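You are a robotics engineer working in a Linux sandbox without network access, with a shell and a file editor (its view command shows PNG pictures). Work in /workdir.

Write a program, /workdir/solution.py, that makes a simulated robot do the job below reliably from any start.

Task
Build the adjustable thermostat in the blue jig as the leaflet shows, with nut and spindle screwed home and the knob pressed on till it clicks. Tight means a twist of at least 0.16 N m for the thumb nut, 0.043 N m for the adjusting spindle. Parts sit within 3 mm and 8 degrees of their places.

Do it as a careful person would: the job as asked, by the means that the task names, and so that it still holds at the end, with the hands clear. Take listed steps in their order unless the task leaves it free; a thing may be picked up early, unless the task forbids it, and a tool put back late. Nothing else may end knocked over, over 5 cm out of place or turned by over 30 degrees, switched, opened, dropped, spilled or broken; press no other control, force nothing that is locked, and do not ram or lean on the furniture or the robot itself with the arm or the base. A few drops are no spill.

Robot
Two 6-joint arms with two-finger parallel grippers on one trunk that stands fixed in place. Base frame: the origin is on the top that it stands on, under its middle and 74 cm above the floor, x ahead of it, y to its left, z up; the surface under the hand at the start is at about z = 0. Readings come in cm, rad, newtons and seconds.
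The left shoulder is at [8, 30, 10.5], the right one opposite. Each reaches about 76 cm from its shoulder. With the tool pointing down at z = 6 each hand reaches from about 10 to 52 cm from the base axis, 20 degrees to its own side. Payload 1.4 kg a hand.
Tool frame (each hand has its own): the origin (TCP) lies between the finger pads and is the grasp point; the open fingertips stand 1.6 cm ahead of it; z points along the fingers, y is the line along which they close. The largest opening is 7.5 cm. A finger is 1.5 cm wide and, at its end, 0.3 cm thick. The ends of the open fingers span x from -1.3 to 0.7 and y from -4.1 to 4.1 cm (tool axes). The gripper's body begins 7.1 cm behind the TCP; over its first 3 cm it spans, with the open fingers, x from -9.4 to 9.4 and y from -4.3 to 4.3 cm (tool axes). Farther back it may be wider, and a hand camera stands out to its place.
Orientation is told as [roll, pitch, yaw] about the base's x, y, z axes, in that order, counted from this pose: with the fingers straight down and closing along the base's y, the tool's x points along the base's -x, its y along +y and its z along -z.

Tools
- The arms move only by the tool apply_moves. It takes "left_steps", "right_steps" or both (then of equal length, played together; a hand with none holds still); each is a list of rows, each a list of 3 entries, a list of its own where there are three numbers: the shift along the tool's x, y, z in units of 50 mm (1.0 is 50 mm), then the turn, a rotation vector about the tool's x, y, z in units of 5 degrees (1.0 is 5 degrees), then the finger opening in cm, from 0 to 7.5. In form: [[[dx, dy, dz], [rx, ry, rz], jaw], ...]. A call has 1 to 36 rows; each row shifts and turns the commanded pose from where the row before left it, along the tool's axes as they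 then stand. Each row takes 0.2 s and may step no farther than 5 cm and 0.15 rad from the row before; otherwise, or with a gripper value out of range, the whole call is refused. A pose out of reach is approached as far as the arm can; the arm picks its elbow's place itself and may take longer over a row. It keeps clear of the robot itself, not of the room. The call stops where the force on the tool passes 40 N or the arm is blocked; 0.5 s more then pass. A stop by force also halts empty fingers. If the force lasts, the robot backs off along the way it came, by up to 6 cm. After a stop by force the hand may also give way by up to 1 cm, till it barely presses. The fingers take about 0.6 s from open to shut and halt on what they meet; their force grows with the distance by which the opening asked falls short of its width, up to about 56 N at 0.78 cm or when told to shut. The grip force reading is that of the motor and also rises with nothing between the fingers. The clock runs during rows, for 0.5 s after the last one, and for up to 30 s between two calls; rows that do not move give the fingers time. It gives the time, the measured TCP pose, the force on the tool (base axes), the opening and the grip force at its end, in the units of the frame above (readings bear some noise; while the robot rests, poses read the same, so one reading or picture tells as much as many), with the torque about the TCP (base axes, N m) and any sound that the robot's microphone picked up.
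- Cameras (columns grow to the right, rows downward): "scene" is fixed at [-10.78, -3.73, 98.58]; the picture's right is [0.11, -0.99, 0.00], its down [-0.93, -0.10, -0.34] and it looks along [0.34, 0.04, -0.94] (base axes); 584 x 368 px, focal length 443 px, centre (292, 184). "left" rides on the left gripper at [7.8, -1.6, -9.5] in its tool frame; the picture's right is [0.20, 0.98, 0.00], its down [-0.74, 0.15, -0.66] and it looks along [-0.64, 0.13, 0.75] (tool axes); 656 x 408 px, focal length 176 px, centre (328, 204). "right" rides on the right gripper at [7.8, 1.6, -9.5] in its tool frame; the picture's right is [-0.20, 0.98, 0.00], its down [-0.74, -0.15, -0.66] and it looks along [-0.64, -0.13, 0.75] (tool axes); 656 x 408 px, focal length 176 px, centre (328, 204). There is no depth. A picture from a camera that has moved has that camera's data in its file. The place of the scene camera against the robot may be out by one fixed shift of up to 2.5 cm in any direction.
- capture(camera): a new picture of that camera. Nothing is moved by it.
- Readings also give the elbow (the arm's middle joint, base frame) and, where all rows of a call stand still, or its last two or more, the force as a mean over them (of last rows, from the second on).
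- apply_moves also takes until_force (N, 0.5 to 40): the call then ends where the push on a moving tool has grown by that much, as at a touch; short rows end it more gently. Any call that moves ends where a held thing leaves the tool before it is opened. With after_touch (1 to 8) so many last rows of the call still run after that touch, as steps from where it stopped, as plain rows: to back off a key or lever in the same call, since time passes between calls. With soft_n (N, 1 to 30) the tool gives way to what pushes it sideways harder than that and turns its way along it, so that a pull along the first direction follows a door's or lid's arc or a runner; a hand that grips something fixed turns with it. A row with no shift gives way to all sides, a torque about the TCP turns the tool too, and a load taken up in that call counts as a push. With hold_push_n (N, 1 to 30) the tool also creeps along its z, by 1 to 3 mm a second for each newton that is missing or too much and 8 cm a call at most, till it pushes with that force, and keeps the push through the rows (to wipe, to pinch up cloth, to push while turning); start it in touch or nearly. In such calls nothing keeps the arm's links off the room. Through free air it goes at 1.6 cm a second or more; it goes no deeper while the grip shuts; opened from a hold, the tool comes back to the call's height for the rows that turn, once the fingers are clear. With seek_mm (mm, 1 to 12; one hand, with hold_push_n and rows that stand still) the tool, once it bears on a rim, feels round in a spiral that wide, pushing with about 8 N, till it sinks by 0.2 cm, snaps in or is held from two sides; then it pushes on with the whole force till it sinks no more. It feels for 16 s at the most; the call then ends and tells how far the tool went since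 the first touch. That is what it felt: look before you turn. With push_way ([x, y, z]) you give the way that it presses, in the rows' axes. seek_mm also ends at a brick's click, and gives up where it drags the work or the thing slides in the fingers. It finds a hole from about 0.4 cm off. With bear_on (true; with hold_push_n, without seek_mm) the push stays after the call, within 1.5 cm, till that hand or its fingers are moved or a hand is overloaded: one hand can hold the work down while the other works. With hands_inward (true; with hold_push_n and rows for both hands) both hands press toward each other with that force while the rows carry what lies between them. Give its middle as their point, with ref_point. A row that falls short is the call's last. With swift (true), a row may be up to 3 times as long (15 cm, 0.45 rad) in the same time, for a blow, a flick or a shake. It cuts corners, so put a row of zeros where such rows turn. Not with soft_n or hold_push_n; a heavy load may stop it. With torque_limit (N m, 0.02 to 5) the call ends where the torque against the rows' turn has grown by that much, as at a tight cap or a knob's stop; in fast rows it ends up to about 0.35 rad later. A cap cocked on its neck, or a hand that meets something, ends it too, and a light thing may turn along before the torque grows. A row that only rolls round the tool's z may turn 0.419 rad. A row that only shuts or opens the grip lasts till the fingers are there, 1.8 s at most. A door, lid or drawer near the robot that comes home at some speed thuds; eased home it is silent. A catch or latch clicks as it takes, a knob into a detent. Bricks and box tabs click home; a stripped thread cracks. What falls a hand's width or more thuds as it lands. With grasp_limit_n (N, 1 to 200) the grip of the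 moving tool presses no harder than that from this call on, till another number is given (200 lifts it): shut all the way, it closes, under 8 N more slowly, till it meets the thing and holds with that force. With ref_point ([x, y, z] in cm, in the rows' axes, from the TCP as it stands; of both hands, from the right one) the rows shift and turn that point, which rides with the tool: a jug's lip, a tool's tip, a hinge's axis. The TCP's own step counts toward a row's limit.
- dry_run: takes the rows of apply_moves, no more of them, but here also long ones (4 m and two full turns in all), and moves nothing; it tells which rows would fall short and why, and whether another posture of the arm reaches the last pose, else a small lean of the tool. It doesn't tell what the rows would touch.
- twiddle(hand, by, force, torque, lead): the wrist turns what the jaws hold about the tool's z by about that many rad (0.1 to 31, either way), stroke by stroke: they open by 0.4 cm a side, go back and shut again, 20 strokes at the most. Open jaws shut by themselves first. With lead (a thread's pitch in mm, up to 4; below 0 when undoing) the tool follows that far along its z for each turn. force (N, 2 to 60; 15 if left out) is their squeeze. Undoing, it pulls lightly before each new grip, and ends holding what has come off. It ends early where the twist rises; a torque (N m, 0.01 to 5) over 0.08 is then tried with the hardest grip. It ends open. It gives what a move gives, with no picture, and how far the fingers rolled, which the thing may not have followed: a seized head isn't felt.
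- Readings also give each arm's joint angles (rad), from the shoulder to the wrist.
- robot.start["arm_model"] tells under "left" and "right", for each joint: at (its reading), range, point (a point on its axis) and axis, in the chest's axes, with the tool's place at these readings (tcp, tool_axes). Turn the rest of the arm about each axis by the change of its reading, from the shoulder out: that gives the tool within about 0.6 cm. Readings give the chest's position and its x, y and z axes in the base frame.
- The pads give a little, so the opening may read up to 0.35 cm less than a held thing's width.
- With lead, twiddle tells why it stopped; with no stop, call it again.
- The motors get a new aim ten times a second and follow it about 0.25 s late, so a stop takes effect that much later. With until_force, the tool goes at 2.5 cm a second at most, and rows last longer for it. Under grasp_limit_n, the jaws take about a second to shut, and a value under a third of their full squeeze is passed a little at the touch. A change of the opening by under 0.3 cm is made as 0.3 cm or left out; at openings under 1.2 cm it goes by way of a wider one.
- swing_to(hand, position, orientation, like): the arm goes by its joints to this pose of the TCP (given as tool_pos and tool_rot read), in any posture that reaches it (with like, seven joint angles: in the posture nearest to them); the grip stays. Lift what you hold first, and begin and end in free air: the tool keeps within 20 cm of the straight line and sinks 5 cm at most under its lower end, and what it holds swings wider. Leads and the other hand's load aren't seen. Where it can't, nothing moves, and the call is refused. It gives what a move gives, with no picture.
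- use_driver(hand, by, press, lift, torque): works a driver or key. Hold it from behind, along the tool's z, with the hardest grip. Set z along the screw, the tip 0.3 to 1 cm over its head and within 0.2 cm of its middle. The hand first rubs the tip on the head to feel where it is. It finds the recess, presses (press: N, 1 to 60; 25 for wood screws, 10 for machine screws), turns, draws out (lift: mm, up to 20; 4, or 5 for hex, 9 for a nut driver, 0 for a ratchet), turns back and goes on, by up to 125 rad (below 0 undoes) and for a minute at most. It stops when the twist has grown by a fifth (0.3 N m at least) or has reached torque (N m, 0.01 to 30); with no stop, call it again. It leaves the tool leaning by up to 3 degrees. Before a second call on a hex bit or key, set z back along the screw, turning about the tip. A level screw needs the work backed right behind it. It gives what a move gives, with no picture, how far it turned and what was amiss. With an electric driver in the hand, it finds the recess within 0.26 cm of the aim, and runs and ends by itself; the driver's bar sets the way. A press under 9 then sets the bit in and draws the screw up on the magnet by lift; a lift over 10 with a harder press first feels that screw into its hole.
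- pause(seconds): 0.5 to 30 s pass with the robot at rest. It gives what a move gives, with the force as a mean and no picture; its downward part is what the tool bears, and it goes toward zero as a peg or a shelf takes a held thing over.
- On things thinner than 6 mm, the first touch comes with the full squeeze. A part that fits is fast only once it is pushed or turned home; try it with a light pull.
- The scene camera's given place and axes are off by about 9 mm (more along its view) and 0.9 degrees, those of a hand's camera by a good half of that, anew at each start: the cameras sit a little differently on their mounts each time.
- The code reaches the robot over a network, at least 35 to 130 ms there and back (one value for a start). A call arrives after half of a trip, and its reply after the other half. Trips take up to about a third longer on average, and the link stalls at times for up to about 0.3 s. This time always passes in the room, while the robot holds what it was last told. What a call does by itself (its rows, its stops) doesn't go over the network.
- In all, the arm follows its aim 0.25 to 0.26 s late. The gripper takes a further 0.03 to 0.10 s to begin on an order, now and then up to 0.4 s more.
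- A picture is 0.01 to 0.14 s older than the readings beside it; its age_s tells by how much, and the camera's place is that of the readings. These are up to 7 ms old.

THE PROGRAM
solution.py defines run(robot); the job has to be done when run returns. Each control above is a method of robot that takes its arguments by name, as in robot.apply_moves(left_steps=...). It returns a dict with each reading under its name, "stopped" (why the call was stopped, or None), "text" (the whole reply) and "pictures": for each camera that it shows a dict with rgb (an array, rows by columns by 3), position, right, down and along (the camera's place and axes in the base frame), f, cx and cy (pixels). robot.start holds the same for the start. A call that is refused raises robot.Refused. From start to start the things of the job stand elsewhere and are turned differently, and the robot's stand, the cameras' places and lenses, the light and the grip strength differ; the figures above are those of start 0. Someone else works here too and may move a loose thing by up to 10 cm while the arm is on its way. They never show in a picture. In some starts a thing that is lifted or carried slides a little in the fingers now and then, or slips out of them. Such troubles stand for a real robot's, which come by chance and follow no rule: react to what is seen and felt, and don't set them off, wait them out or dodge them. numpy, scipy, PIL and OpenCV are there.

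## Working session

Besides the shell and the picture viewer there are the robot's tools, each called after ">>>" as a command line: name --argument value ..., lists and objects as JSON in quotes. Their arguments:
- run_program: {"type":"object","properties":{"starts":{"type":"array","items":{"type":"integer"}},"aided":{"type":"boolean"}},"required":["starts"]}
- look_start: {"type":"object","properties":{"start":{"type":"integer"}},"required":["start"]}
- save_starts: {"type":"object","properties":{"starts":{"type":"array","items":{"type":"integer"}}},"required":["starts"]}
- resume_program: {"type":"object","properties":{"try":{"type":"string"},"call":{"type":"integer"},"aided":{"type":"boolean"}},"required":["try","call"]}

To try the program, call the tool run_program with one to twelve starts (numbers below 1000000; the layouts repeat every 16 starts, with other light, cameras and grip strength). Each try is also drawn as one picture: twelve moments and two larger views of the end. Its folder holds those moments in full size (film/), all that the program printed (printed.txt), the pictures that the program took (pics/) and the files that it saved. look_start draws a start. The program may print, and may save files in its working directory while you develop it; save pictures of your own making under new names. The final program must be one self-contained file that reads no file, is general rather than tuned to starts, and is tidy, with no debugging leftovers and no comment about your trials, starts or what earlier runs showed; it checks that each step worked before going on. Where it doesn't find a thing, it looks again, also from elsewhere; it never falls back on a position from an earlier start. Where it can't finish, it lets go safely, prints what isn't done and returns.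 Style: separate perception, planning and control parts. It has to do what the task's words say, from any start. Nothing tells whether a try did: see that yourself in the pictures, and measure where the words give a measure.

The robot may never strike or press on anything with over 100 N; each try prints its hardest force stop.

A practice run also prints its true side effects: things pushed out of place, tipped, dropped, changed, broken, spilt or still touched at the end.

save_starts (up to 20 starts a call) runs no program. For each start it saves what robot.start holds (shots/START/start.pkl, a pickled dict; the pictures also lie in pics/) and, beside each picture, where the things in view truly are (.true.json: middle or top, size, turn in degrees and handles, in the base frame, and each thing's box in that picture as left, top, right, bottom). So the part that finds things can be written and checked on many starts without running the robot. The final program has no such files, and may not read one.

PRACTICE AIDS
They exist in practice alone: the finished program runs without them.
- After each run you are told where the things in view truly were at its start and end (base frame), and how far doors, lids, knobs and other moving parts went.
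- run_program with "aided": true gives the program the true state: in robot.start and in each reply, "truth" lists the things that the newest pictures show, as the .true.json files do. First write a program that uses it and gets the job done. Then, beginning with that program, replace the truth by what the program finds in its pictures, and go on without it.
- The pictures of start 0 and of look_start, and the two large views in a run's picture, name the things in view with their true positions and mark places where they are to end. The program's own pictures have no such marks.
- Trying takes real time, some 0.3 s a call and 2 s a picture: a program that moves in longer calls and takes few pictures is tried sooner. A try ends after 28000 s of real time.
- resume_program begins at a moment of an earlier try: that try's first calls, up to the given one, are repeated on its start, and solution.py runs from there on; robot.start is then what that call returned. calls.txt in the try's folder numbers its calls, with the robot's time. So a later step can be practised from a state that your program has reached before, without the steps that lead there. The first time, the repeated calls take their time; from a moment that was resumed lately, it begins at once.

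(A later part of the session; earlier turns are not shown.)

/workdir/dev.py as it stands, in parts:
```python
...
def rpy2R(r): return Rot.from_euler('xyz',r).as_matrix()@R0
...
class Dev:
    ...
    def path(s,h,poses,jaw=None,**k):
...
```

View /workdir/v/a.png

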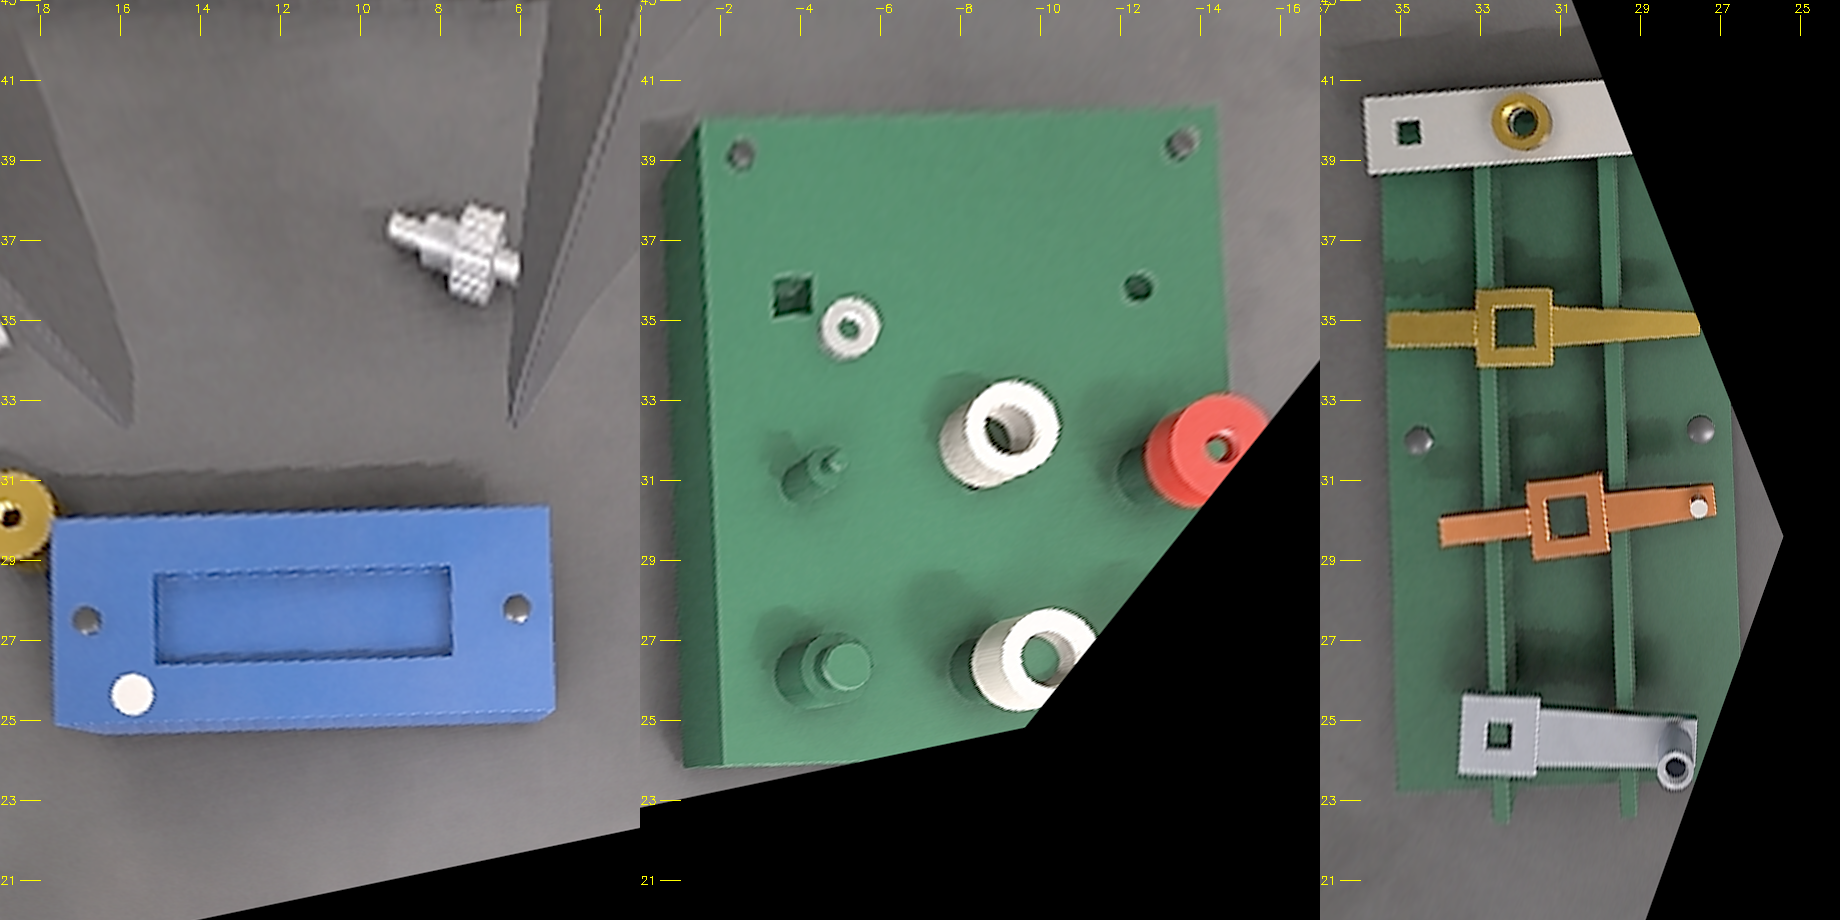

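```bash
mkdir -p /workdir/src; cd /workdir; cat > src/a_geometry.py <<'EOF'
"""Builds the adjustable thermostat in the blue jig.

Lengths are in cm, angles in rad, forces in N.  The file has four parts:
geometry (poses and solid models), perception (finding and measuring things in
pictures), control (moving the soft arms exactly) and planning (what to do).
"""
import itertools

import cv2
import numpy as np
from scipy.spatial import cKDTree
from scipy.spatial.transform import Rotation

# =============================================================================
# Geometry: poses
# =============================================================================

UP = np.array([0.0, 0.0, 1.0])
TOOL_DOWN = np.diag([-1.0, 1.0, -1.0])


def unit(v):
    v = np.asarray(v, float)
    return v / np.maximum(np.linalg.norm(v, axis=-1, keepdims=True), 1e-12)


def turn(vector):
    """Rotation matrix of a rotation vector."""
    return cv2.Rodrigues(np.asarray(vector, float))[0]


def turn_of(matrix):
    """Rotation vector of a rotation matrix."""
    return Rotation.from_matrix(matrix).as_rotvec()


def pose(place=(0, 0, 0), rotation=None):
    """4x4 pose from a place and a rotation matrix, rotation vector or yaw."""
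    result = np.eye(4)
    result[:3, 3] = place
    if rotation is not None:
        rotation = np.asarray(rotation, float)
        if rotation.ndim == 0:
            rotation = rotation * UP
        result[:3, :3] = rotation if rotation.ndim == 2 else turn(rotation)
    return result


def inverse(t):
    return pose(-t[:3, :3].T @ t[:3, 3], t[:3, :3].T)


def carry(t, points):
    return np.asarray(points, float) @ t[:3, :3].T + t[:3, 3]


def twist_between(a, b):
    """Shift and turn, in the axes of a, that lead from pose a to pose b."""
    step = inverse(a) @ b
    return np.r_[step[:3, 3], turn_of(step[:3, :3])]


def yaw_of(t):
    return np.arctan2(t[1, 0], t[0, 0])


def tilt_of(t):
    return np.arccos(np.clip(t[2, 2], -1, 1))


def wrap(angle, period=2 * np.pi):
    return (angle + period / 2) % period - period / 2


# =============================================================================
# Geometry: solid models
# =============================================================================

class Prism:
    """A convex piece along z, with holes that reach down from its top."""
    SIDES = 16

    def __init__(self, low, high, paint=None, holes=(), corners=None, centre=None, radii=None):
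        self.low, self.high, self.paint, self.holes = low, high, paint, holes
        self.corners = None if corners is None else np.array(corners, float)
        self.centre = None if centre is None else np.array(centre, float)
        self.radii = radii

    def slope(self):
        return (self.radii[0] - self.radii[1]) / (self.high - self.low)

    def planes(self, as_hole=False):
        """Rows (normal, offset) with normal . p <= offset inside."""
        rows = [[0, 0, 1, self.high], [0, 0, -1, -self.low]]
        if self.corners is not None:
            for a, b in zip(self.corners, np.roll(self.corners, -1, 0)):
                normal = unit([b[1] - a[1], a[0] - b[0]])
                rows.append([*normal, 0, normal @ a])
            return np.array(rows)
        shrink = 1.0 if as_hole else np.cos(np.pi / self.SIDES)
        for angle in np.arange(self.SIDES) * 2 * np.pi / self.SIDES:
            normal = np.array([np.cos(angle), np.sin(angle)])
            slope = self.slope() * shrink
            rows.append([*normal, slope, normal @ self.centre + self.radii[0] * shrink + slope * self.low])
        return np.array(rows)

    def edges(self, step, as_hole=False):
        """Rows (point, tangent, normal of one face, normal of the other)."""
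        rows = []
        side = -1.0 if as_hole else 1.0

        def spread(length):
            count = max(2, int(length / step + 0.637))
            return (np.arange(count) + 0.5) / count

        def add(points, tangent, first, second):
            rows.append(np.hstack(np.broadcast_arrays(points, tangent, first, second)))

        for level, (z, cap) in enumerate(((self.low, -UP), (self.high, UP))):
            if self.corners is None:
                angle = 2 * np.pi * spread(2 * np.pi * self.radii[level])
                out = np.c_[np.cos(angle), np.sin(angle), 0 * angle]
                add(np.r_[self.centre, z] + self.radii[level] * out, np.cross(UP, out), cap,
                    side * unit(out + self.slope() * UP))
                continue
            for a, b in zip(self.corners, np.roll(self.corners, -1, 0)):
                along = np.r_[b - a, 0]
                add(np.r_[a, z] + spread(np.linalg.norm(along))[:, None] * along, unit(along), cap,
                    side * np.cross(unit(along), UP))
        if self.corners is not None:
            normals = side * self.planes()[2:, :3]
            height = self.high - self.low
            for i, corner in enumerate(self.corners):
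                add(np.r_[corner, self.low] + spread(height)[:, None] * height * UP, UP, normals[i], normals[i - 1])
        return np.vstack(rows)

    def outline(self, eye, step):
        """Points, tangents and normals on the two lines where a round side turns away from the eye."""
        count = max(1, int((self.high - self.low) / step + 0.637))
        share = (np.arange(count) + 0.5) / count
        z = self.low + share * (self.high - self.low)
        radius = self.radii[0] + share * (self.radii[1] - self.radii[0])
        towards = eye[:2] - self.centre
        cosine = (radius[0] - self.slope() * (eye[2] - z[0])) / max(np.linalg.norm(towards), 1e-6)
        if abs(cosine) >= 1:
            return np.zeros((0, 9))
        rows = []
        for angle in np.arctan2(towards[1], towards[0]) + np.array([1, -1]) * np.arccos(cosine):
            out = np.array([np.cos(angle), np.sin(angle), 0])
            points = np.r_[self.centre, 0] + radius[:, None] * out + z[:, None] * UP
            rows.append(np.hstack(np.broadcast_arrays(points, unit(UP - self.slope() * out),
                                                      unit(out + self.slope() * UP))))
        return np.vstack(rows)


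class Hull:
    """A convex piece given by its corners and its faces (lists of corner numbers)."""
    holes, radii = (), None

    def __init__(self, corners, faces, paint=None):
        self.corners, self.faces, self.paint = np.array(corners, float), faces, paint

    def planes(self):
        rows = []
        for face in self.faces:
            points = self.corners[list(face)]
            normal = np.linalg.svd(points - points.mean(0))[2][2]
            normal *= np.sign(normal @ (points.mean(0) - self.corners.mean(0)))
            rows.append([*normal, (points @ normal).min()])
        return np.array(rows)

    def edges(self, step):
        rows, normals = [], self.planes()[:, :3]
        for i, j in itertools.combinations(range(len(self.faces)), 2):
            shared = sorted(set(self.faces[i]) & set(self.faces[j]))
            if len(shared) == 2:
                a, b = self.corners[shared]
                count = max(2, int(np.linalg.norm(b - a) / step + 0.637))
                points = a + ((np.arange(count) + 0.5) / count)[:, None] * (b - a)
                rows.append(np.hstack(np.broadcast_arrays(points, unit(b - a), normals[i], normals[j])))
        return np.vstack(rows)


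def block(x0, x1, y0, y1, low, high, paint=None, holes=()):
    return Prism(low, high, paint, holes, corners=[(x0, y0), (x1, y0), (x1, y1), (x0, y1)])


def square(x, y, half, low, high, paint=None, holes=()):
    return block(x - half, x + half, y - half, y + half, low, high, paint, holes)


def disc(x, y, radius, low, high, paint=None, holes=(), top=None):
    return Prism(low, high, paint, holes, centre=(x, y), radii=(radius, radius if top is None else top))


def taper(x0, x1, half0, half1, low, high, paint=None):
    return Prism(low, high, paint, corners=[(x0, -half0), (x1, -half1), (x1, half1), (x0, half0)])


def ray_span(planes, eye, rays):
    """Where rays from the eye enter and leave a convex piece, in ray lengths."""
    speed = rays @ planes[:, :3].T
    speed[np.abs(speed) < 1e-9] = 1e-9
    at = (planes[:, 3] - planes[:, :3] @ eye) / speed
    return np.where(speed < 0, at, -np.inf).max(1), np.where(speed > 0, at, np.inf).min(1)


class Shape:
    """A rigid thing made of convex pieces: gives its edges and what rays hit."""

    def __init__(self, pieces, step=0.08):
        self.pieces, self.step = pieces, step
        self.planes = [piece.planes() for piece in pieces]
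        self.hole_planes = [[hole.planes(True) for hole in piece.holes] for piece in pieces]
        for holes in itertools.chain(*self.hole_planes):
            holes[:2, 3] += 1e-3
        rows, owners, self.balls = [], [], []
        for number, piece in enumerate(pieces):
            own = piece.edges(step)
            middle = (own[:, :3].min(0) + own[:, :3].max(0)) / 2
            self.balls.append((middle, np.linalg.norm(own[:, :3] - middle, axis=1).max() + step))
            rows.append(np.vstack([own] + [hole.edges(step, True) for hole in piece.holes]))
            owners.append(np.full(len(rows[-1]), number))
        self.all_edges, self.all_owners = np.vstack(rows), np.concatenate(owners)
        self.real = self._real_edges(self.all_edges)
        self.edges, self.owners = self.all_edges[self.real], self.all_owners[self.real]
        self.box = np.array([self.edges[:, :3].min(0), self.edges[:, :3].max(0)])
        self.middle = self.box.mean(0)
        self.radius = np.linalg.norm(self.edges[:, :3] - self.middle, axis=1).max()

    def contains(self, points, margin=0.0):
        def within(planes, slack):
            return (points @ planes[:, :3].T <= planes[:, 3] + slack).all(1)
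        result = np.zeros(len(points), bool)
        for planes, holes in zip(self.planes, self.hole_planes):
            inside = within(planes, margin)
            for hole in holes:
                inside &= ~within(hole, -margin)
            result |= inside
        return result

    def _real_edges(self, rows):
        """Drops the edges along which two pieces join flush."""
        point, first, second = rows[:, :3], rows[:, 6:9], rows[:, 9:12]
        beside_first = self.contains(point + 0.04 * first - 0.04 * second)
        beside_second = self.contains(point - 0.04 * first + 0.04 * second)
        beyond = self.contains(point + 0.04 * first + 0.04 * second)
        return ~(beside_first ^ beside_second) | (beyond & ~(beside_first & beside_second))

    def cast(self, eye, rays):
        """Distance along each unit ray to the first hit (inf: none), and the piece hit."""
        nearest, which = np.full(len(rays), np.inf), np.full(len(rays), -1)
        for number, (middle, radius) in enumerate(self.balls):
            towards = middle - eye
            near = np.flatnonzero((rays @ towards) ** 2 > towards @ towards - radius ** 2)
            if not len(near):
                continue
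            enter, leave = ray_span(self.planes[number], eye, rays[near])
            for hole in self.hole_planes[number]:
                hole_in, hole_out = ray_span(hole, eye, rays[near])
                enter = np.where((hole_in <= enter) & (enter < hole_out), hole_out, enter)
            hit = (enter < leave) & (enter > 0) & (enter < nearest[near])
            nearest[near[hit]], which[near[hit]] = enter[hit], number
        return nearest, which

    def contour(self, eye):
        """Edge samples that face the eye: rows (point, tangent, outward normal), owners, and
        whether each lies on the outline (True) or on a crease between two visible faces."""
        towards = eye - self.edges[:, :3]
        first = (towards * self.edges[:, 6:9]).sum(1) > 0
        second = (towards * self.edges[:, 9:12]).sum(1) > 0
        shown = first | second
        hidden_face = np.where(first[:, None], self.edges[:, 9:12], self.edges[:, 6:9])
        rows = [np.c_[self.edges[:, :6], hidden_face][shown]]
        owners, outline = [self.owners[shown]], [(first ^ second)[shown]]
        for number, piece in enumerate(self.pieces):
            if piece.radii is not None:
                rows.append(piece.outline(eye, self.step))
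                owners.append(np.full(len(rows[-1]), number))
                outline.append(np.ones(len(rows[-1]), bool))
        return np.vstack(rows), np.concatenate(owners), np.concatenate(outline)
EOF
cat > pm.py <<'EOF'
# parametric models for offline calibration
import sys; sys.path.insert(0,'/workdir/src')
from a_geometry import *
def screw(x,y,z,r): return disc(x,y,r,z,z+.04,'screw')
def jig(p): return [block(-p.L,p.L,-p.W,p.W,0,p.H,'blue',[block(p.px-p.pl,p.px+p.pl,-p.pw,p.pw,p.H-p.pd,p.H)]),
    disc(p.dx,p.dy,p.dr,p.H,p.H+.02,'white'),screw(p.sx,0,p.H,p.sr),screw(-p.sx,0,p.H,p.sr)]
def board(p):
    def peg(x,y,r,r2,h): return [disc(x,y,r,1.6,2.4,'green'),disc(x,y,r2,2.4,h,'green')]
    return [block(-p.L,p.L,-p.W,p.W,0,1.6,'green',[square(-p.g,p.hy,p.sq,.6,1.6),disc(p.g,p.hy2,p.hr,.6,1.6),disc(0,p.py,p.pr,.9,1.6)]),
      *[q for x in(-p.g,0,p.g) for q in peg(x,p.y1,p.r1,p.r2,p.h1)],*peg(-p.g,p.y2,p.r3,p.r4,p.h2),*peg(p.g,p.y2,.7,.25,2.7),screw(p.sx,p.sy,1.6,p.sr),screw(-p.sx,p.sy,1.6,p.sr)]
def rack(p): return [block(-p.L,p.L,-p.W,p.W,0,p.H,'green'),*[block(x-p.rw,x+p.rw,-p.rl,p.rl,p.H,1.4,'green') for x in(p.r1,p.r2)],screw(p.sx,p.sy,p.H,p.sr),screw(-p.sx,p.sy,p.H,p.sr)]
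def bracket(p): return [block(-3.7,3.7,-p.W,p.W,0,p.t,'steel'),block(p.a0,p.a1,-p.aw,p.aw,p.t,p.t2,'steel'),square(p.s,0,p.sw,p.t2,p.sh,'steel'),disc(p.s,0,p.sr,p.sh,p.sc,'steel'),disc(p.s,0,p.sr,p.sc,p.st,'steel',top=p.tr),
    block(p.p-p.pl,p.p+p.pl,-p.pw,p.pw,p.t,p.ph,'steel'),disc(p.p,0,p.gr,p.ph,p.gh-.15,'steel'),disc(p.p,0,p.gr,p.gh-.15,p.gh,'steel',top=p.gt)]
def bimetal(p): return [block(-p.b0,p.b1,-p.bw,p.bw,0,p.t,'zinc',[square(0,0,p.h,0,p.t)]),taper(p.b1,p.e,p.w0,p.w1,0,p.t,'zinc'),disc(p.c,0,p.cr,p.t,p.ch,'zinc',[disc(p.c,0,p.ci,p.t+.05,p.ch)])]
def blade(p,paint): return [block(-p.b0,p.b1,-p.bw,p.bw,0,p.t,paint,[square(0,0,p.h,0,p.t)]),taper(p.b1,p.e,p.w0,p.w1,0,p.t,paint),taper(-p.e0,-p.b0,p.tw,p.tw,0,p.t,paint)]
def copper(p): return blade(p,'copper')+[disc(p.c,0,p.cr,p.t,p.ch,'steel')]
def brass(p): return blade(p,'brass')+[disc(2.9,0,.2,-.28,0,'steel')]
def bridge(p): return [block(-p.b0,p.e,-p.bw,p.bw,0,p.t,'steel',[square(0,0,p.h,0,p.t),disc(p.p,0,p.pr,0,p.t),disc(p.c,0,p.ci-.05,0,p.t)]),disc(p.c,0,p.cr,p.t,p.ch,'brass',[disc(p.c,0,p.ci,p.t,p.ch)])]
def ringp(paint): return lambda p:[disc(0,0,p.r,0,p.h,paint,[disc(0,0,p.i,0,p.h)])]
def pin(p): return [disc(0,0,p.r,0,p.h,'white')]
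def tube(p): return [square(0,0,p.r,0,p.h,'white',[square(0,0,p.i,0,p.h)])]
def knob(p): return [disc(0,0,p.r,0,p.h1,'black'),disc(0,0,p.r,p.h1,p.h,'black',top=p.rt)]
def spindle(p): return [disc(0,0,p.r0,-p.a,-p.b,'steel'),disc(0,0,p.r1,-p.b,-p.c,'steel'),disc(0,0,p.r,-p.c,p.c,'steel'),disc(0,0,p.r2,p.c,p.d,'steel')]
M=dict(jig=(jig,dict(L=6.2,W=2.6,H=2.4,px=0,pl=3.75,pw=1.15,pd=.4,dx=-4.3,dy=-1.8,dr=.55,sx=5.4,sr=.36)),
 board=(board,dict(L=6.5,W=8.2,g=4.4,hy=3.8,hy2=3.8,sq=.5,hr=.35,py=-1,pr=.25,y1=-5.7,y2=-.9,r1=.8,r2=.55,h1=2.8,r3=.5,r4=.22,h2=2.7,sx=5.6,sy=7.3,sr=.36)),
 rack=(rack,dict(L=4.3,W=8.8,H=.5,rw=.2,rl=8.6,r1=-1.6,r2=1.6,sx=3.5,sy=0,sr=.36)),
 bracket=(bracket,dict(W=1.1,t=.2,t2=.4,a0=-3.3,a1=.4,aw=.9,s=-2.3,sw=.25,sh=2.9,sr=.25,sc=4.,st=4.2,tr=.12,p=3.2,pl=.4,pw=.6,ph=2.7,gr=.2,gh=3.3,gt=.1)),
 bimetal=(bimetal,dict(b0=.9,b1=.9,bw=.9,t=.15,h=.3,e=4.6,w0=.7,w1=.55,c=4.1,cr=.43,ci=.27,ch=.7)),
 copper=(copper,dict(b0=.9,b1=.9,bw=.9,t=.15,h=.5,e=3.5,w0=.5,w1=.4,e0=3.,tw=.32,c=3.05,cr=.22,ch=.4)),
 brass=(brass,dict(b0=.9,b1=.9,bw=.9,t=.15,h=.5,e=4.4,w0=.5,w1=.25,e0=3.,tw=.4)),
 bridge=(bridge,dict(b0=.9,e=6.1,bw=.9,t=.2,h=.3,p=5.5,pr=.25,c=2.7,cr=.6,ci=.38,ch=.7)),
 spacer=(ringp('white'),dict(r=1.1,h=.6,i=.7)),washer=(ringp('steel'),dict(r=.7,h=.16,i=.3)),ring=(ringp('red'),dict(r=1.2,h=.4,i=.35)),nut=(ringp('brass'),dict(r=1.18,h=1.2,i=.33)),
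 pin=(pin,dict(r=.2,h=1.3)),tube=(tube,dict(r=.45,h=2.1,i=.3)),knob=(knob,dict(r=1.27,h1=1.5,h=1.7,rt=1.1)),spindle=(spindle,dict(r0=.3,a=2.4,b=1.5,r1=.5,c=.55,r=.88,r2=.3,d=2.3)))
class P:
    def __init__(s,d): s.__dict__.update(d)
def make(name,d=None,step=.08): return Shape(M[name][0](P(d or M[name][1])),step)
EOF
cat > src/c_fit.py <<'EOF'
from a_geometry import *
# =============================================================================
# Perception: fitting solid models to pictures
# =============================================================================

class Frame:
    """A pose relative to a parent frame, with what is known about it.

    `belief` is the information matrix of the pose in its own axes, around
    `expected`; a frame without one is not moved by fits."""

    def __init__(self, local, parent=None, shape=None, name=""):
        self.local, self.parent, self.shape, self.name = np.array(local, float), parent, shape, name
        self.expected, self.belief = self.local.copy(), None

    @property
    def world(self):
        return self.local if self.parent is None else self.parent.world @ self.local

    @property
    def place(self):
        return self.world[:3, 3]

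    def chain(self):
        return [self] + (self.parent.chain() if self.parent else [])

    def loosen(self, shift, angle, axes=None):
        """Lets fits move the frame by about so much, along and about its own (or the given) axes."""
        self.expected = self.local.copy()
        self.belief = np.diag(1 / np.r_[np.broadcast_to(shift, 3), np.broadcast_to(angle, 3)] ** 2)
        if axes is not None:
            into = np.kron(np.eye(2), axes.T @ self.world[:3, :3])
            self.belief = into.T @ self.belief @ into
        return self

    def fix(self):
        self.belief = None
        return self

    def attach(self, parent):
        world = self.world
        self.parent = parent
        self.local = world if parent is None else inverse(parent.world) @ world
        self.expected = self.local.copy()
        return self


class View:
    """A picture and the frame of its camera (x right, y down, z along the view)."""

    def __init__(self, picture, camera):
        self.camera, self.focal = camera, picture["f"]
        self.centre = np.array([picture["cx"], picture["cy"]]) - 0.5
        self.rgb = picture["rgb"].astype(np.float32)
        self.size = np.array(self.rgb.shape[1::-1])

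    def project(self, points):
        local = carry(inverse(self.camera.world), points)
        return self.centre + self.focal * local[..., :2] / np.maximum(local[..., 2:], 1e-3), local[..., 2]

    def rays(self, pixels):
        flat = (np.asarray(pixels, float) - self.centre) / self.focal
        return unit(np.concatenate([flat, np.ones_like(flat[..., :1])], -1)) @ self.camera.world[:3, :3].T

    def onto_level(self, pixels, z):
        rays, eye = self.rays(pixels), self.camera.place
        return eye + rays * ((z - eye[2]) / np.minimum(rays[..., 2], -1e-3))[..., None]

    def holds(self, pixels, border=3):
        return ((pixels > border) & (pixels < self.size - 1 - border)).all(-1)

    def colours(self, pixels, image=None):
        """Interpolated colours at an array of pixels with two or three axes."""
        grid = pixels.astype(np.float32)
        image = self.rgb if image is None else image
        if grid.ndim == 2:
            return self.colours(grid[:, None], image)[:, 0]
        if not grid.size:
            return np.zeros(grid.shape[:2] + image.shape[2:], np.float32)
        return np.concatenate([cv2.remap(image, grid[i:i + 30000], None, cv2.INTER_LINEAR,
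                                         borderMode=cv2.BORDER_REPLICATE) for i in range(0, len(grid), 30000)])


def first_hits(bodies, eye, rays):
    """Distance to the first body along each unit ray, the body's number and the piece's."""
    nearest, body_hit, piece_hit = np.full(len(rays), np.inf), np.full(len(rays), -1), np.full(len(rays), -1)
    for number, body in enumerate(bodies):
        back = inverse(body.world)
        local_eye, local_rays = carry(back, eye), rays @ back[:3, :3].T
        towards = body.shape.middle - local_eye
        near = np.flatnonzero((local_rays @ towards) ** 2 > towards @ towards - (body.shape.radius + 0.1) ** 2)
        if len(near):
            distance, piece = body.shape.cast(local_eye, local_rays[near])
            closer = distance < nearest[near]
            hit = near[closer]
            nearest[hit], body_hit[hit], piece_hit[hit] = distance[closer], number, piece[closer]
    return nearest, body_hit, piece_hit


class Contour:
    """The visible edge samples of some bodies in one view."""

    def __init__(self, view, bodies, others=(), spacing=1.5):
        self.view, self.bodies = view, bodies
        eye = view.camera.place
        rows, body_of, piece_of, outline, number_of = [], [], [], [], []
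        for number, body in enumerate(bodies):
            own, owners, on_outline = body.shape.contour(carry(inverse(body.world), eye))
            rows.append(own), piece_of.append(owners), outline.append(on_outline)
            body_of.append(np.full(len(own), number)), number_of.append(np.arange(len(own)))
        self.rows, self.body, self.piece = np.vstack(rows), np.concatenate(body_of), np.concatenate(piece_of)
        self.outline, self.number = np.concatenate(outline), np.concatenate(number_of)
        self.update()
        steps = np.array([body.shape.step for body in bodies])[self.body]
        share = np.minimum(self.stretch * steps / spacing, 1)
        self._keep(view.holds(self.pixels) & (self.depth > 1.5)
                   & (np.diff(np.floor(np.cumsum(share)), prepend=0) > 0))
        self.in_frame = np.bincount(self.body, minlength=len(bodies))
        self.update()
        everything = list(bodies) + list(others)
        distance = np.linalg.norm(self.points - eye, axis=1)
        beside = view.rays(self.pixels + 0.3 * self.normals * self.outline[:, None])
        self._keep(first_hits(everything, eye, beside)[0] > distance - 0.1)
        self.update()
        self._rate(everything)

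    def _keep(self, chosen):
        for name in ("rows", "body", "piece", "outline", "number"):
            setattr(self, name, getattr(self, name)[chosen])

    def update(self):
        """Projects the samples with the present poses."""
        poses = np.array([body.world for body in self.bodies])[self.body]
        turned = np.einsum("nij,nkj->nki", poses[:, :3, :3], self.rows.reshape(-1, 3, 3))
        self.points = turned[:, 0] + poses[:, :3, 3]
        self.pixels, self.depth = self.view.project(self.points)
        along = (self.view.project(self.points + 0.01 * turned[:, 1])[0] - self.pixels) * 100
        self.stretch = np.linalg.norm(along, axis=1)
        self.normals = unit(along[:, ::-1] * [1, -1])
        outward = self.view.project(self.points + 0.01 * turned[:, 2])[0] - self.pixels
        self.normals *= np.where((outward * self.normals).sum(1) < 0, -1, 1)[:, None]

    def _rate(self, everything):
        """Notes for each sample how near the next edge lies and whether it parts two paints."""
        view, eye = self.view, self.view.camera.place
        self.crowd = np.full(len(self.pixels), 9.0)
        if len(self.pixels):
            pairs = cKDTree(self.pixels).query_pairs(3.5, output_type="ndarray")
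            for i, j in (pairs.T, pairs.T[::-1]):
                offset = self.pixels[j] - self.pixels[i]
                across = np.abs((offset * self.normals[i]).sum(1))
                near = (across > 0.5) & (np.linalg.norm(offset, axis=1) ** 2 - across ** 2 < 1.2)
                np.minimum.at(self.crowd, i[near], across[near])
        paints = []
        for side in (-1.0, 1.0):
            _, body, piece = first_hits(everything, eye, view.rays(self.pixels + side * 0.7 * self.normals))
            paints.append(np.array([everything[b].shape.pieces[p].paint if b >= 0 else "table"
                                    for b, p in zip(body, piece)], dtype="U8"))
        self.inner, self.outer = paints
        self.clear = self.inner != self.outer

    def pixel_rates(self, frames):
        """Pixels that each sample moves along its normal for each unit of each frame's twist."""
        view, camera = self.view, self.view.camera.world
        flat = (self.pixels - view.centre) / view.focal
        pull = np.c_[self.normals, -(self.normals * flat).sum(1)] * (view.focal / self.depth)[:, None]
        pull = pull @ camera[:3, :3].T
        rates = np.zeros((len(pull), 6 * len(frames)))
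        for k, frame in enumerate(frames):
            sign = np.array([frame in body.chain() for body in self.bodies], float) - (frame in view.camera.chain())
            if sign.any():
                t = frame.world
                both = np.c_[pull @ t[:3, :3], np.cross(self.points - t[:3, 3], pull) @ t[:3, :3]]
                rates[:, 6 * k:6 * k + 6] = sign[self.body][:, None] * both
        return rates

    def measure(self, reach):
        """Offset along the normal to the likeliest edge in the picture, and that edge's contrast."""
        steps = np.arange(-np.ceil(reach * 2) - 3, np.ceil(reach * 2) + 4) / 2
        line = self.pixels[:, None] + steps[None, :, None] * self.normals[:, None]
        sideways = self.normals[:, None, ::-1] * [1, -1]
        profile = sum(self.view.colours(line + k * sideways) for k in (-0.7, 0, 0.7)) / 3
        change = profile[:, 4:] + profile[:, 3:-1] - profile[:, 1:-3] - profile[:, :-4]
        slope = np.linalg.norm(change, axis=2) / 2
        steps = steps[2:-2]
        peaks = (slope[:, 1:-1] >= slope[:, :-2]) & (slope[:, 1:-1] > slope[:, 2:])
        merit = peaks * np.sqrt(slope[:, 1:-1]) * np.exp(-0.5 * (steps[1:-1] / (0.7 * reach)) ** 2)
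        best, each = merit.argmax(1) + 1, np.arange(len(slope))
        before, top, after = slope[each, best - 1], slope[each, best], slope[each, best + 1]
        between = 0.5 * (before - after) / np.minimum(before - 2 * top + after, -1e-6)
        found = merit.max(1, initial=0) > 0
        return np.where(found, steps[best] + 0.5 * np.clip(between, -1, 1), 0), np.where(found, top, 0)

    def weights(self, offsets, contrast, reach):
        spread = np.where(self.clear, 0.25, 0.6) ** 2 + (6.0 / np.maximum(contrast, 0.1)) ** 2 * 0.5
        spread += np.where(self.crowd < 2.6, np.where(self.clear, 0.35, 1.5), 0) ** 2
        scale = 0.45 * reach
        return 1 / (spread + (0.2 * (reach - 1.2)) ** 2) / (1 + (offsets / scale) ** 2) ** 2


def fit(sightings, reaches=(5, 3, 2, 1.3, 1.3), others=()):
    """Moves all loosened frames till the models' edges lie on those in the pictures.

    `sightings` are pairs (view, bodies).  Returns the contours, and leaves in each
    moved frame the covariance that the pictures and the beliefs give it."""
    frames = []
    for view, bodies in sightings:
        for frame in itertools.chain(view.camera.chain(), *[body.chain() for body in bodies]):
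            if frame.belief is not None and frame not in frames:
                frames.append(frame)
    contours, stale = [], True
    for reach in reaches:
        if stale:
            contours = [Contour(view, bodies, [b for b in others if b not in bodies]) for view, bodies in sightings]
            drift = 0.0
        found = []
        for contour in contours:
            contour.update()
            found.append((*contour.measure(reach), contour.pixel_rates(frames)))
        prior, pull = np.zeros((6 * len(frames),) * 2), np.zeros(6 * len(frames))
        for k, frame in enumerate(frames):
            own = slice(6 * k, 6 * k + 6)
            prior[own, own] = frame.belief
            pull[own] = frame.belief @ twist_between(frame.local, frame.expected)
        step = np.zeros(len(pull))
        for _ in range(4):
            normal, right = prior.copy(), pull.copy()
            for contour, (offsets, contrast, rates) in zip(contours, found):
                weights = EDGE_TRUST * contour.weights(offsets - rates @ step, contrast, reach)
                normal += rates.T @ (rates * weights[:, None])
                right += rates.T @ (weights * offsets)
            step = np.linalg.solve(normal, right)
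        for k, frame in enumerate(frames):
            frame.local = frame.local @ pose(step[6 * k:6 * k + 3], step[6 * k + 3:6 * k + 6])
        drift += max(np.abs(rates @ step).max(initial=0) for _, _, rates in found)
        stale = drift > 1.5
    covariance = np.linalg.inv(normal)
    for k, frame in enumerate(frames):
        frame.covariance = covariance[6 * k:6 * k + 6, 6 * k:6 * k + 6]
    for contour in contours:
        contour.update()
        contour.offsets, contour.contrast = contour.measure(1.5)
    return contours


EDGE_TRUST = 0.15
EOF
cat > ba.py <<'EOF'
from pm import *
from c_fit import *
import pickle
def campose(c):
    return pose(c['position'],Rotation.from_matrix(np.array([c['right'],c['down'],c['along']]).T).as_matrix())
def draw(view,cs,s=3,box=None):
    im=cv2.resize(view.rgb[:,:,::-1].astype('u1'),None,fx=s,fy=s,interpolation=cv2.INTER_CUBIC)
    for c in cs:
        off,con=c.measure(1.5)
        for p,o,k,cl in zip(c.pixels,off,con,c.clear):
            col=(0,255,0) if (abs(o)<.6 and k>8) else (0,0,255)
            if not cl: col=(255,255,0) if col[1] else (255,0,255)
            cv2.circle(im,tuple(((p+.5)*s*16-8).astype(int)),10,col,-1,cv2.LINE_AA,4)
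    if box is not None: im=im[int(box[1]*s):int(box[3]*s),int(box[0]*s):int(box[2]*s)]
    return im
# rough gripper occluder
def rough_hand(gap):
    return Shape([block(-3.6,3.6,-5.5-gap/2*.6,5.5+gap/2*.6,-10,-6.3,'hand'),disc(0,0,3.4,-20,-10,'hand')]+
      [Hull([(x*w,s*(gap/2+y),z) for z,w,ys in((1.9,.6,(-.2,.6)),(-6.5,2.6,(-.2,3.4))) for x,y in((-1,ys[0]),(1,ys[0]),(1,ys[1]),(-1,ys[1]))],[(0,1,2,3),(4,5,6,7),(0,1,5,4),(1,2,6,5),(2,3,7,6),(3,0,4,7)],'hand') for s in(1,-1)],.5)
def start0():
    r=np.radians
    def at(n,c,yaw,z,xc=0): T=pose([c[0],c[1],z],r(yaw))@pose([-xc,0,0]); return Frame(T,name=n)
    B=[at('jig',(27.,11.),-90,0),at('board',(31.2,-9.),-90,0),at('rack',(32.,31.),-90,0),at('bracket',(39.5,21.9),18,0),at('bimetal',(25.4,30.6),-95,1.4,1.85),at('copper',(30.6,30.4),-86,1.4,.25),at('brass',(35,31.1),-91,1.4,.7),at('bridge',(39.8,31.7),-88,1.4,2.6),
     at('spacer',(31.2,-9.3),0,1.6),at('spacer',(25.5,-8.9),0,2.4),at('spacer',(25.5,-13.4),0,2.4),at('washer',(34.1,-5.9),0,1.6),at('ring',(30.3,-13.4),0,2.4),at('nut',(30.7,19),0,0),at('pin',(41.7,2.5),0,0),at('tube',(16.6,-17.5),-41,0),at('knob',(15.3,-11),0,0)]
    B.append(Frame(pose([37.9,6.4,.88],r(70))@pose(rotation=[np.pi/2,0,0]),name='spindle'))
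    return B
if __name__=='__main__':
    import time
    from dev import rpy2R
    B=start0()
    for b in B: b.shape=make(b.name)
    S=[s for s in pickle.load(open('runs/007_start0/log.pkl','rb'))['shots'] if s['tag']=='d1'][0]
    cam=Frame(campose(S['pic'])).loosen(1,.05); v=View(S['pic'],cam)
    hand=Frame(inverse(cam.world)@pose(S['r']['left_tool_pos'],rpy2R(S['r']['left_tool_rot'])),cam,rough_hand(7.5))
    for b in B[:3]: b.loosen([.5,.5,1e-4],[1e-4,1e-4,1e-4])
    t=time.time(); cs=fit([(v,B)],(10,8,6,5,3,2,1.3,1.3),[hand]); print(time.time()-t,len(cs[0].pixels))
    print(twist_between(cam.expected,cam.local),[b.place for b in B[:3]])
    cv2.imwrite('v/a.png',draw(v,cs)[::-1,::-1][400:])
EOF
python3 ba.py
```

```text
0.4506232738494873 3776
[-0.35121717 -0.02822193  0.18318001  0.00545418 -0.00613221  0.01147507] [array([ 2.77003426e+01,  1.10998411e+01, -9.56240364e-07]), array([ 3.16098452e+01, -9.69263579e+00,  1.96290875e-06]), array([3.19661782e+01, 3.11827532e+01, 2.13078149e-06])]
```

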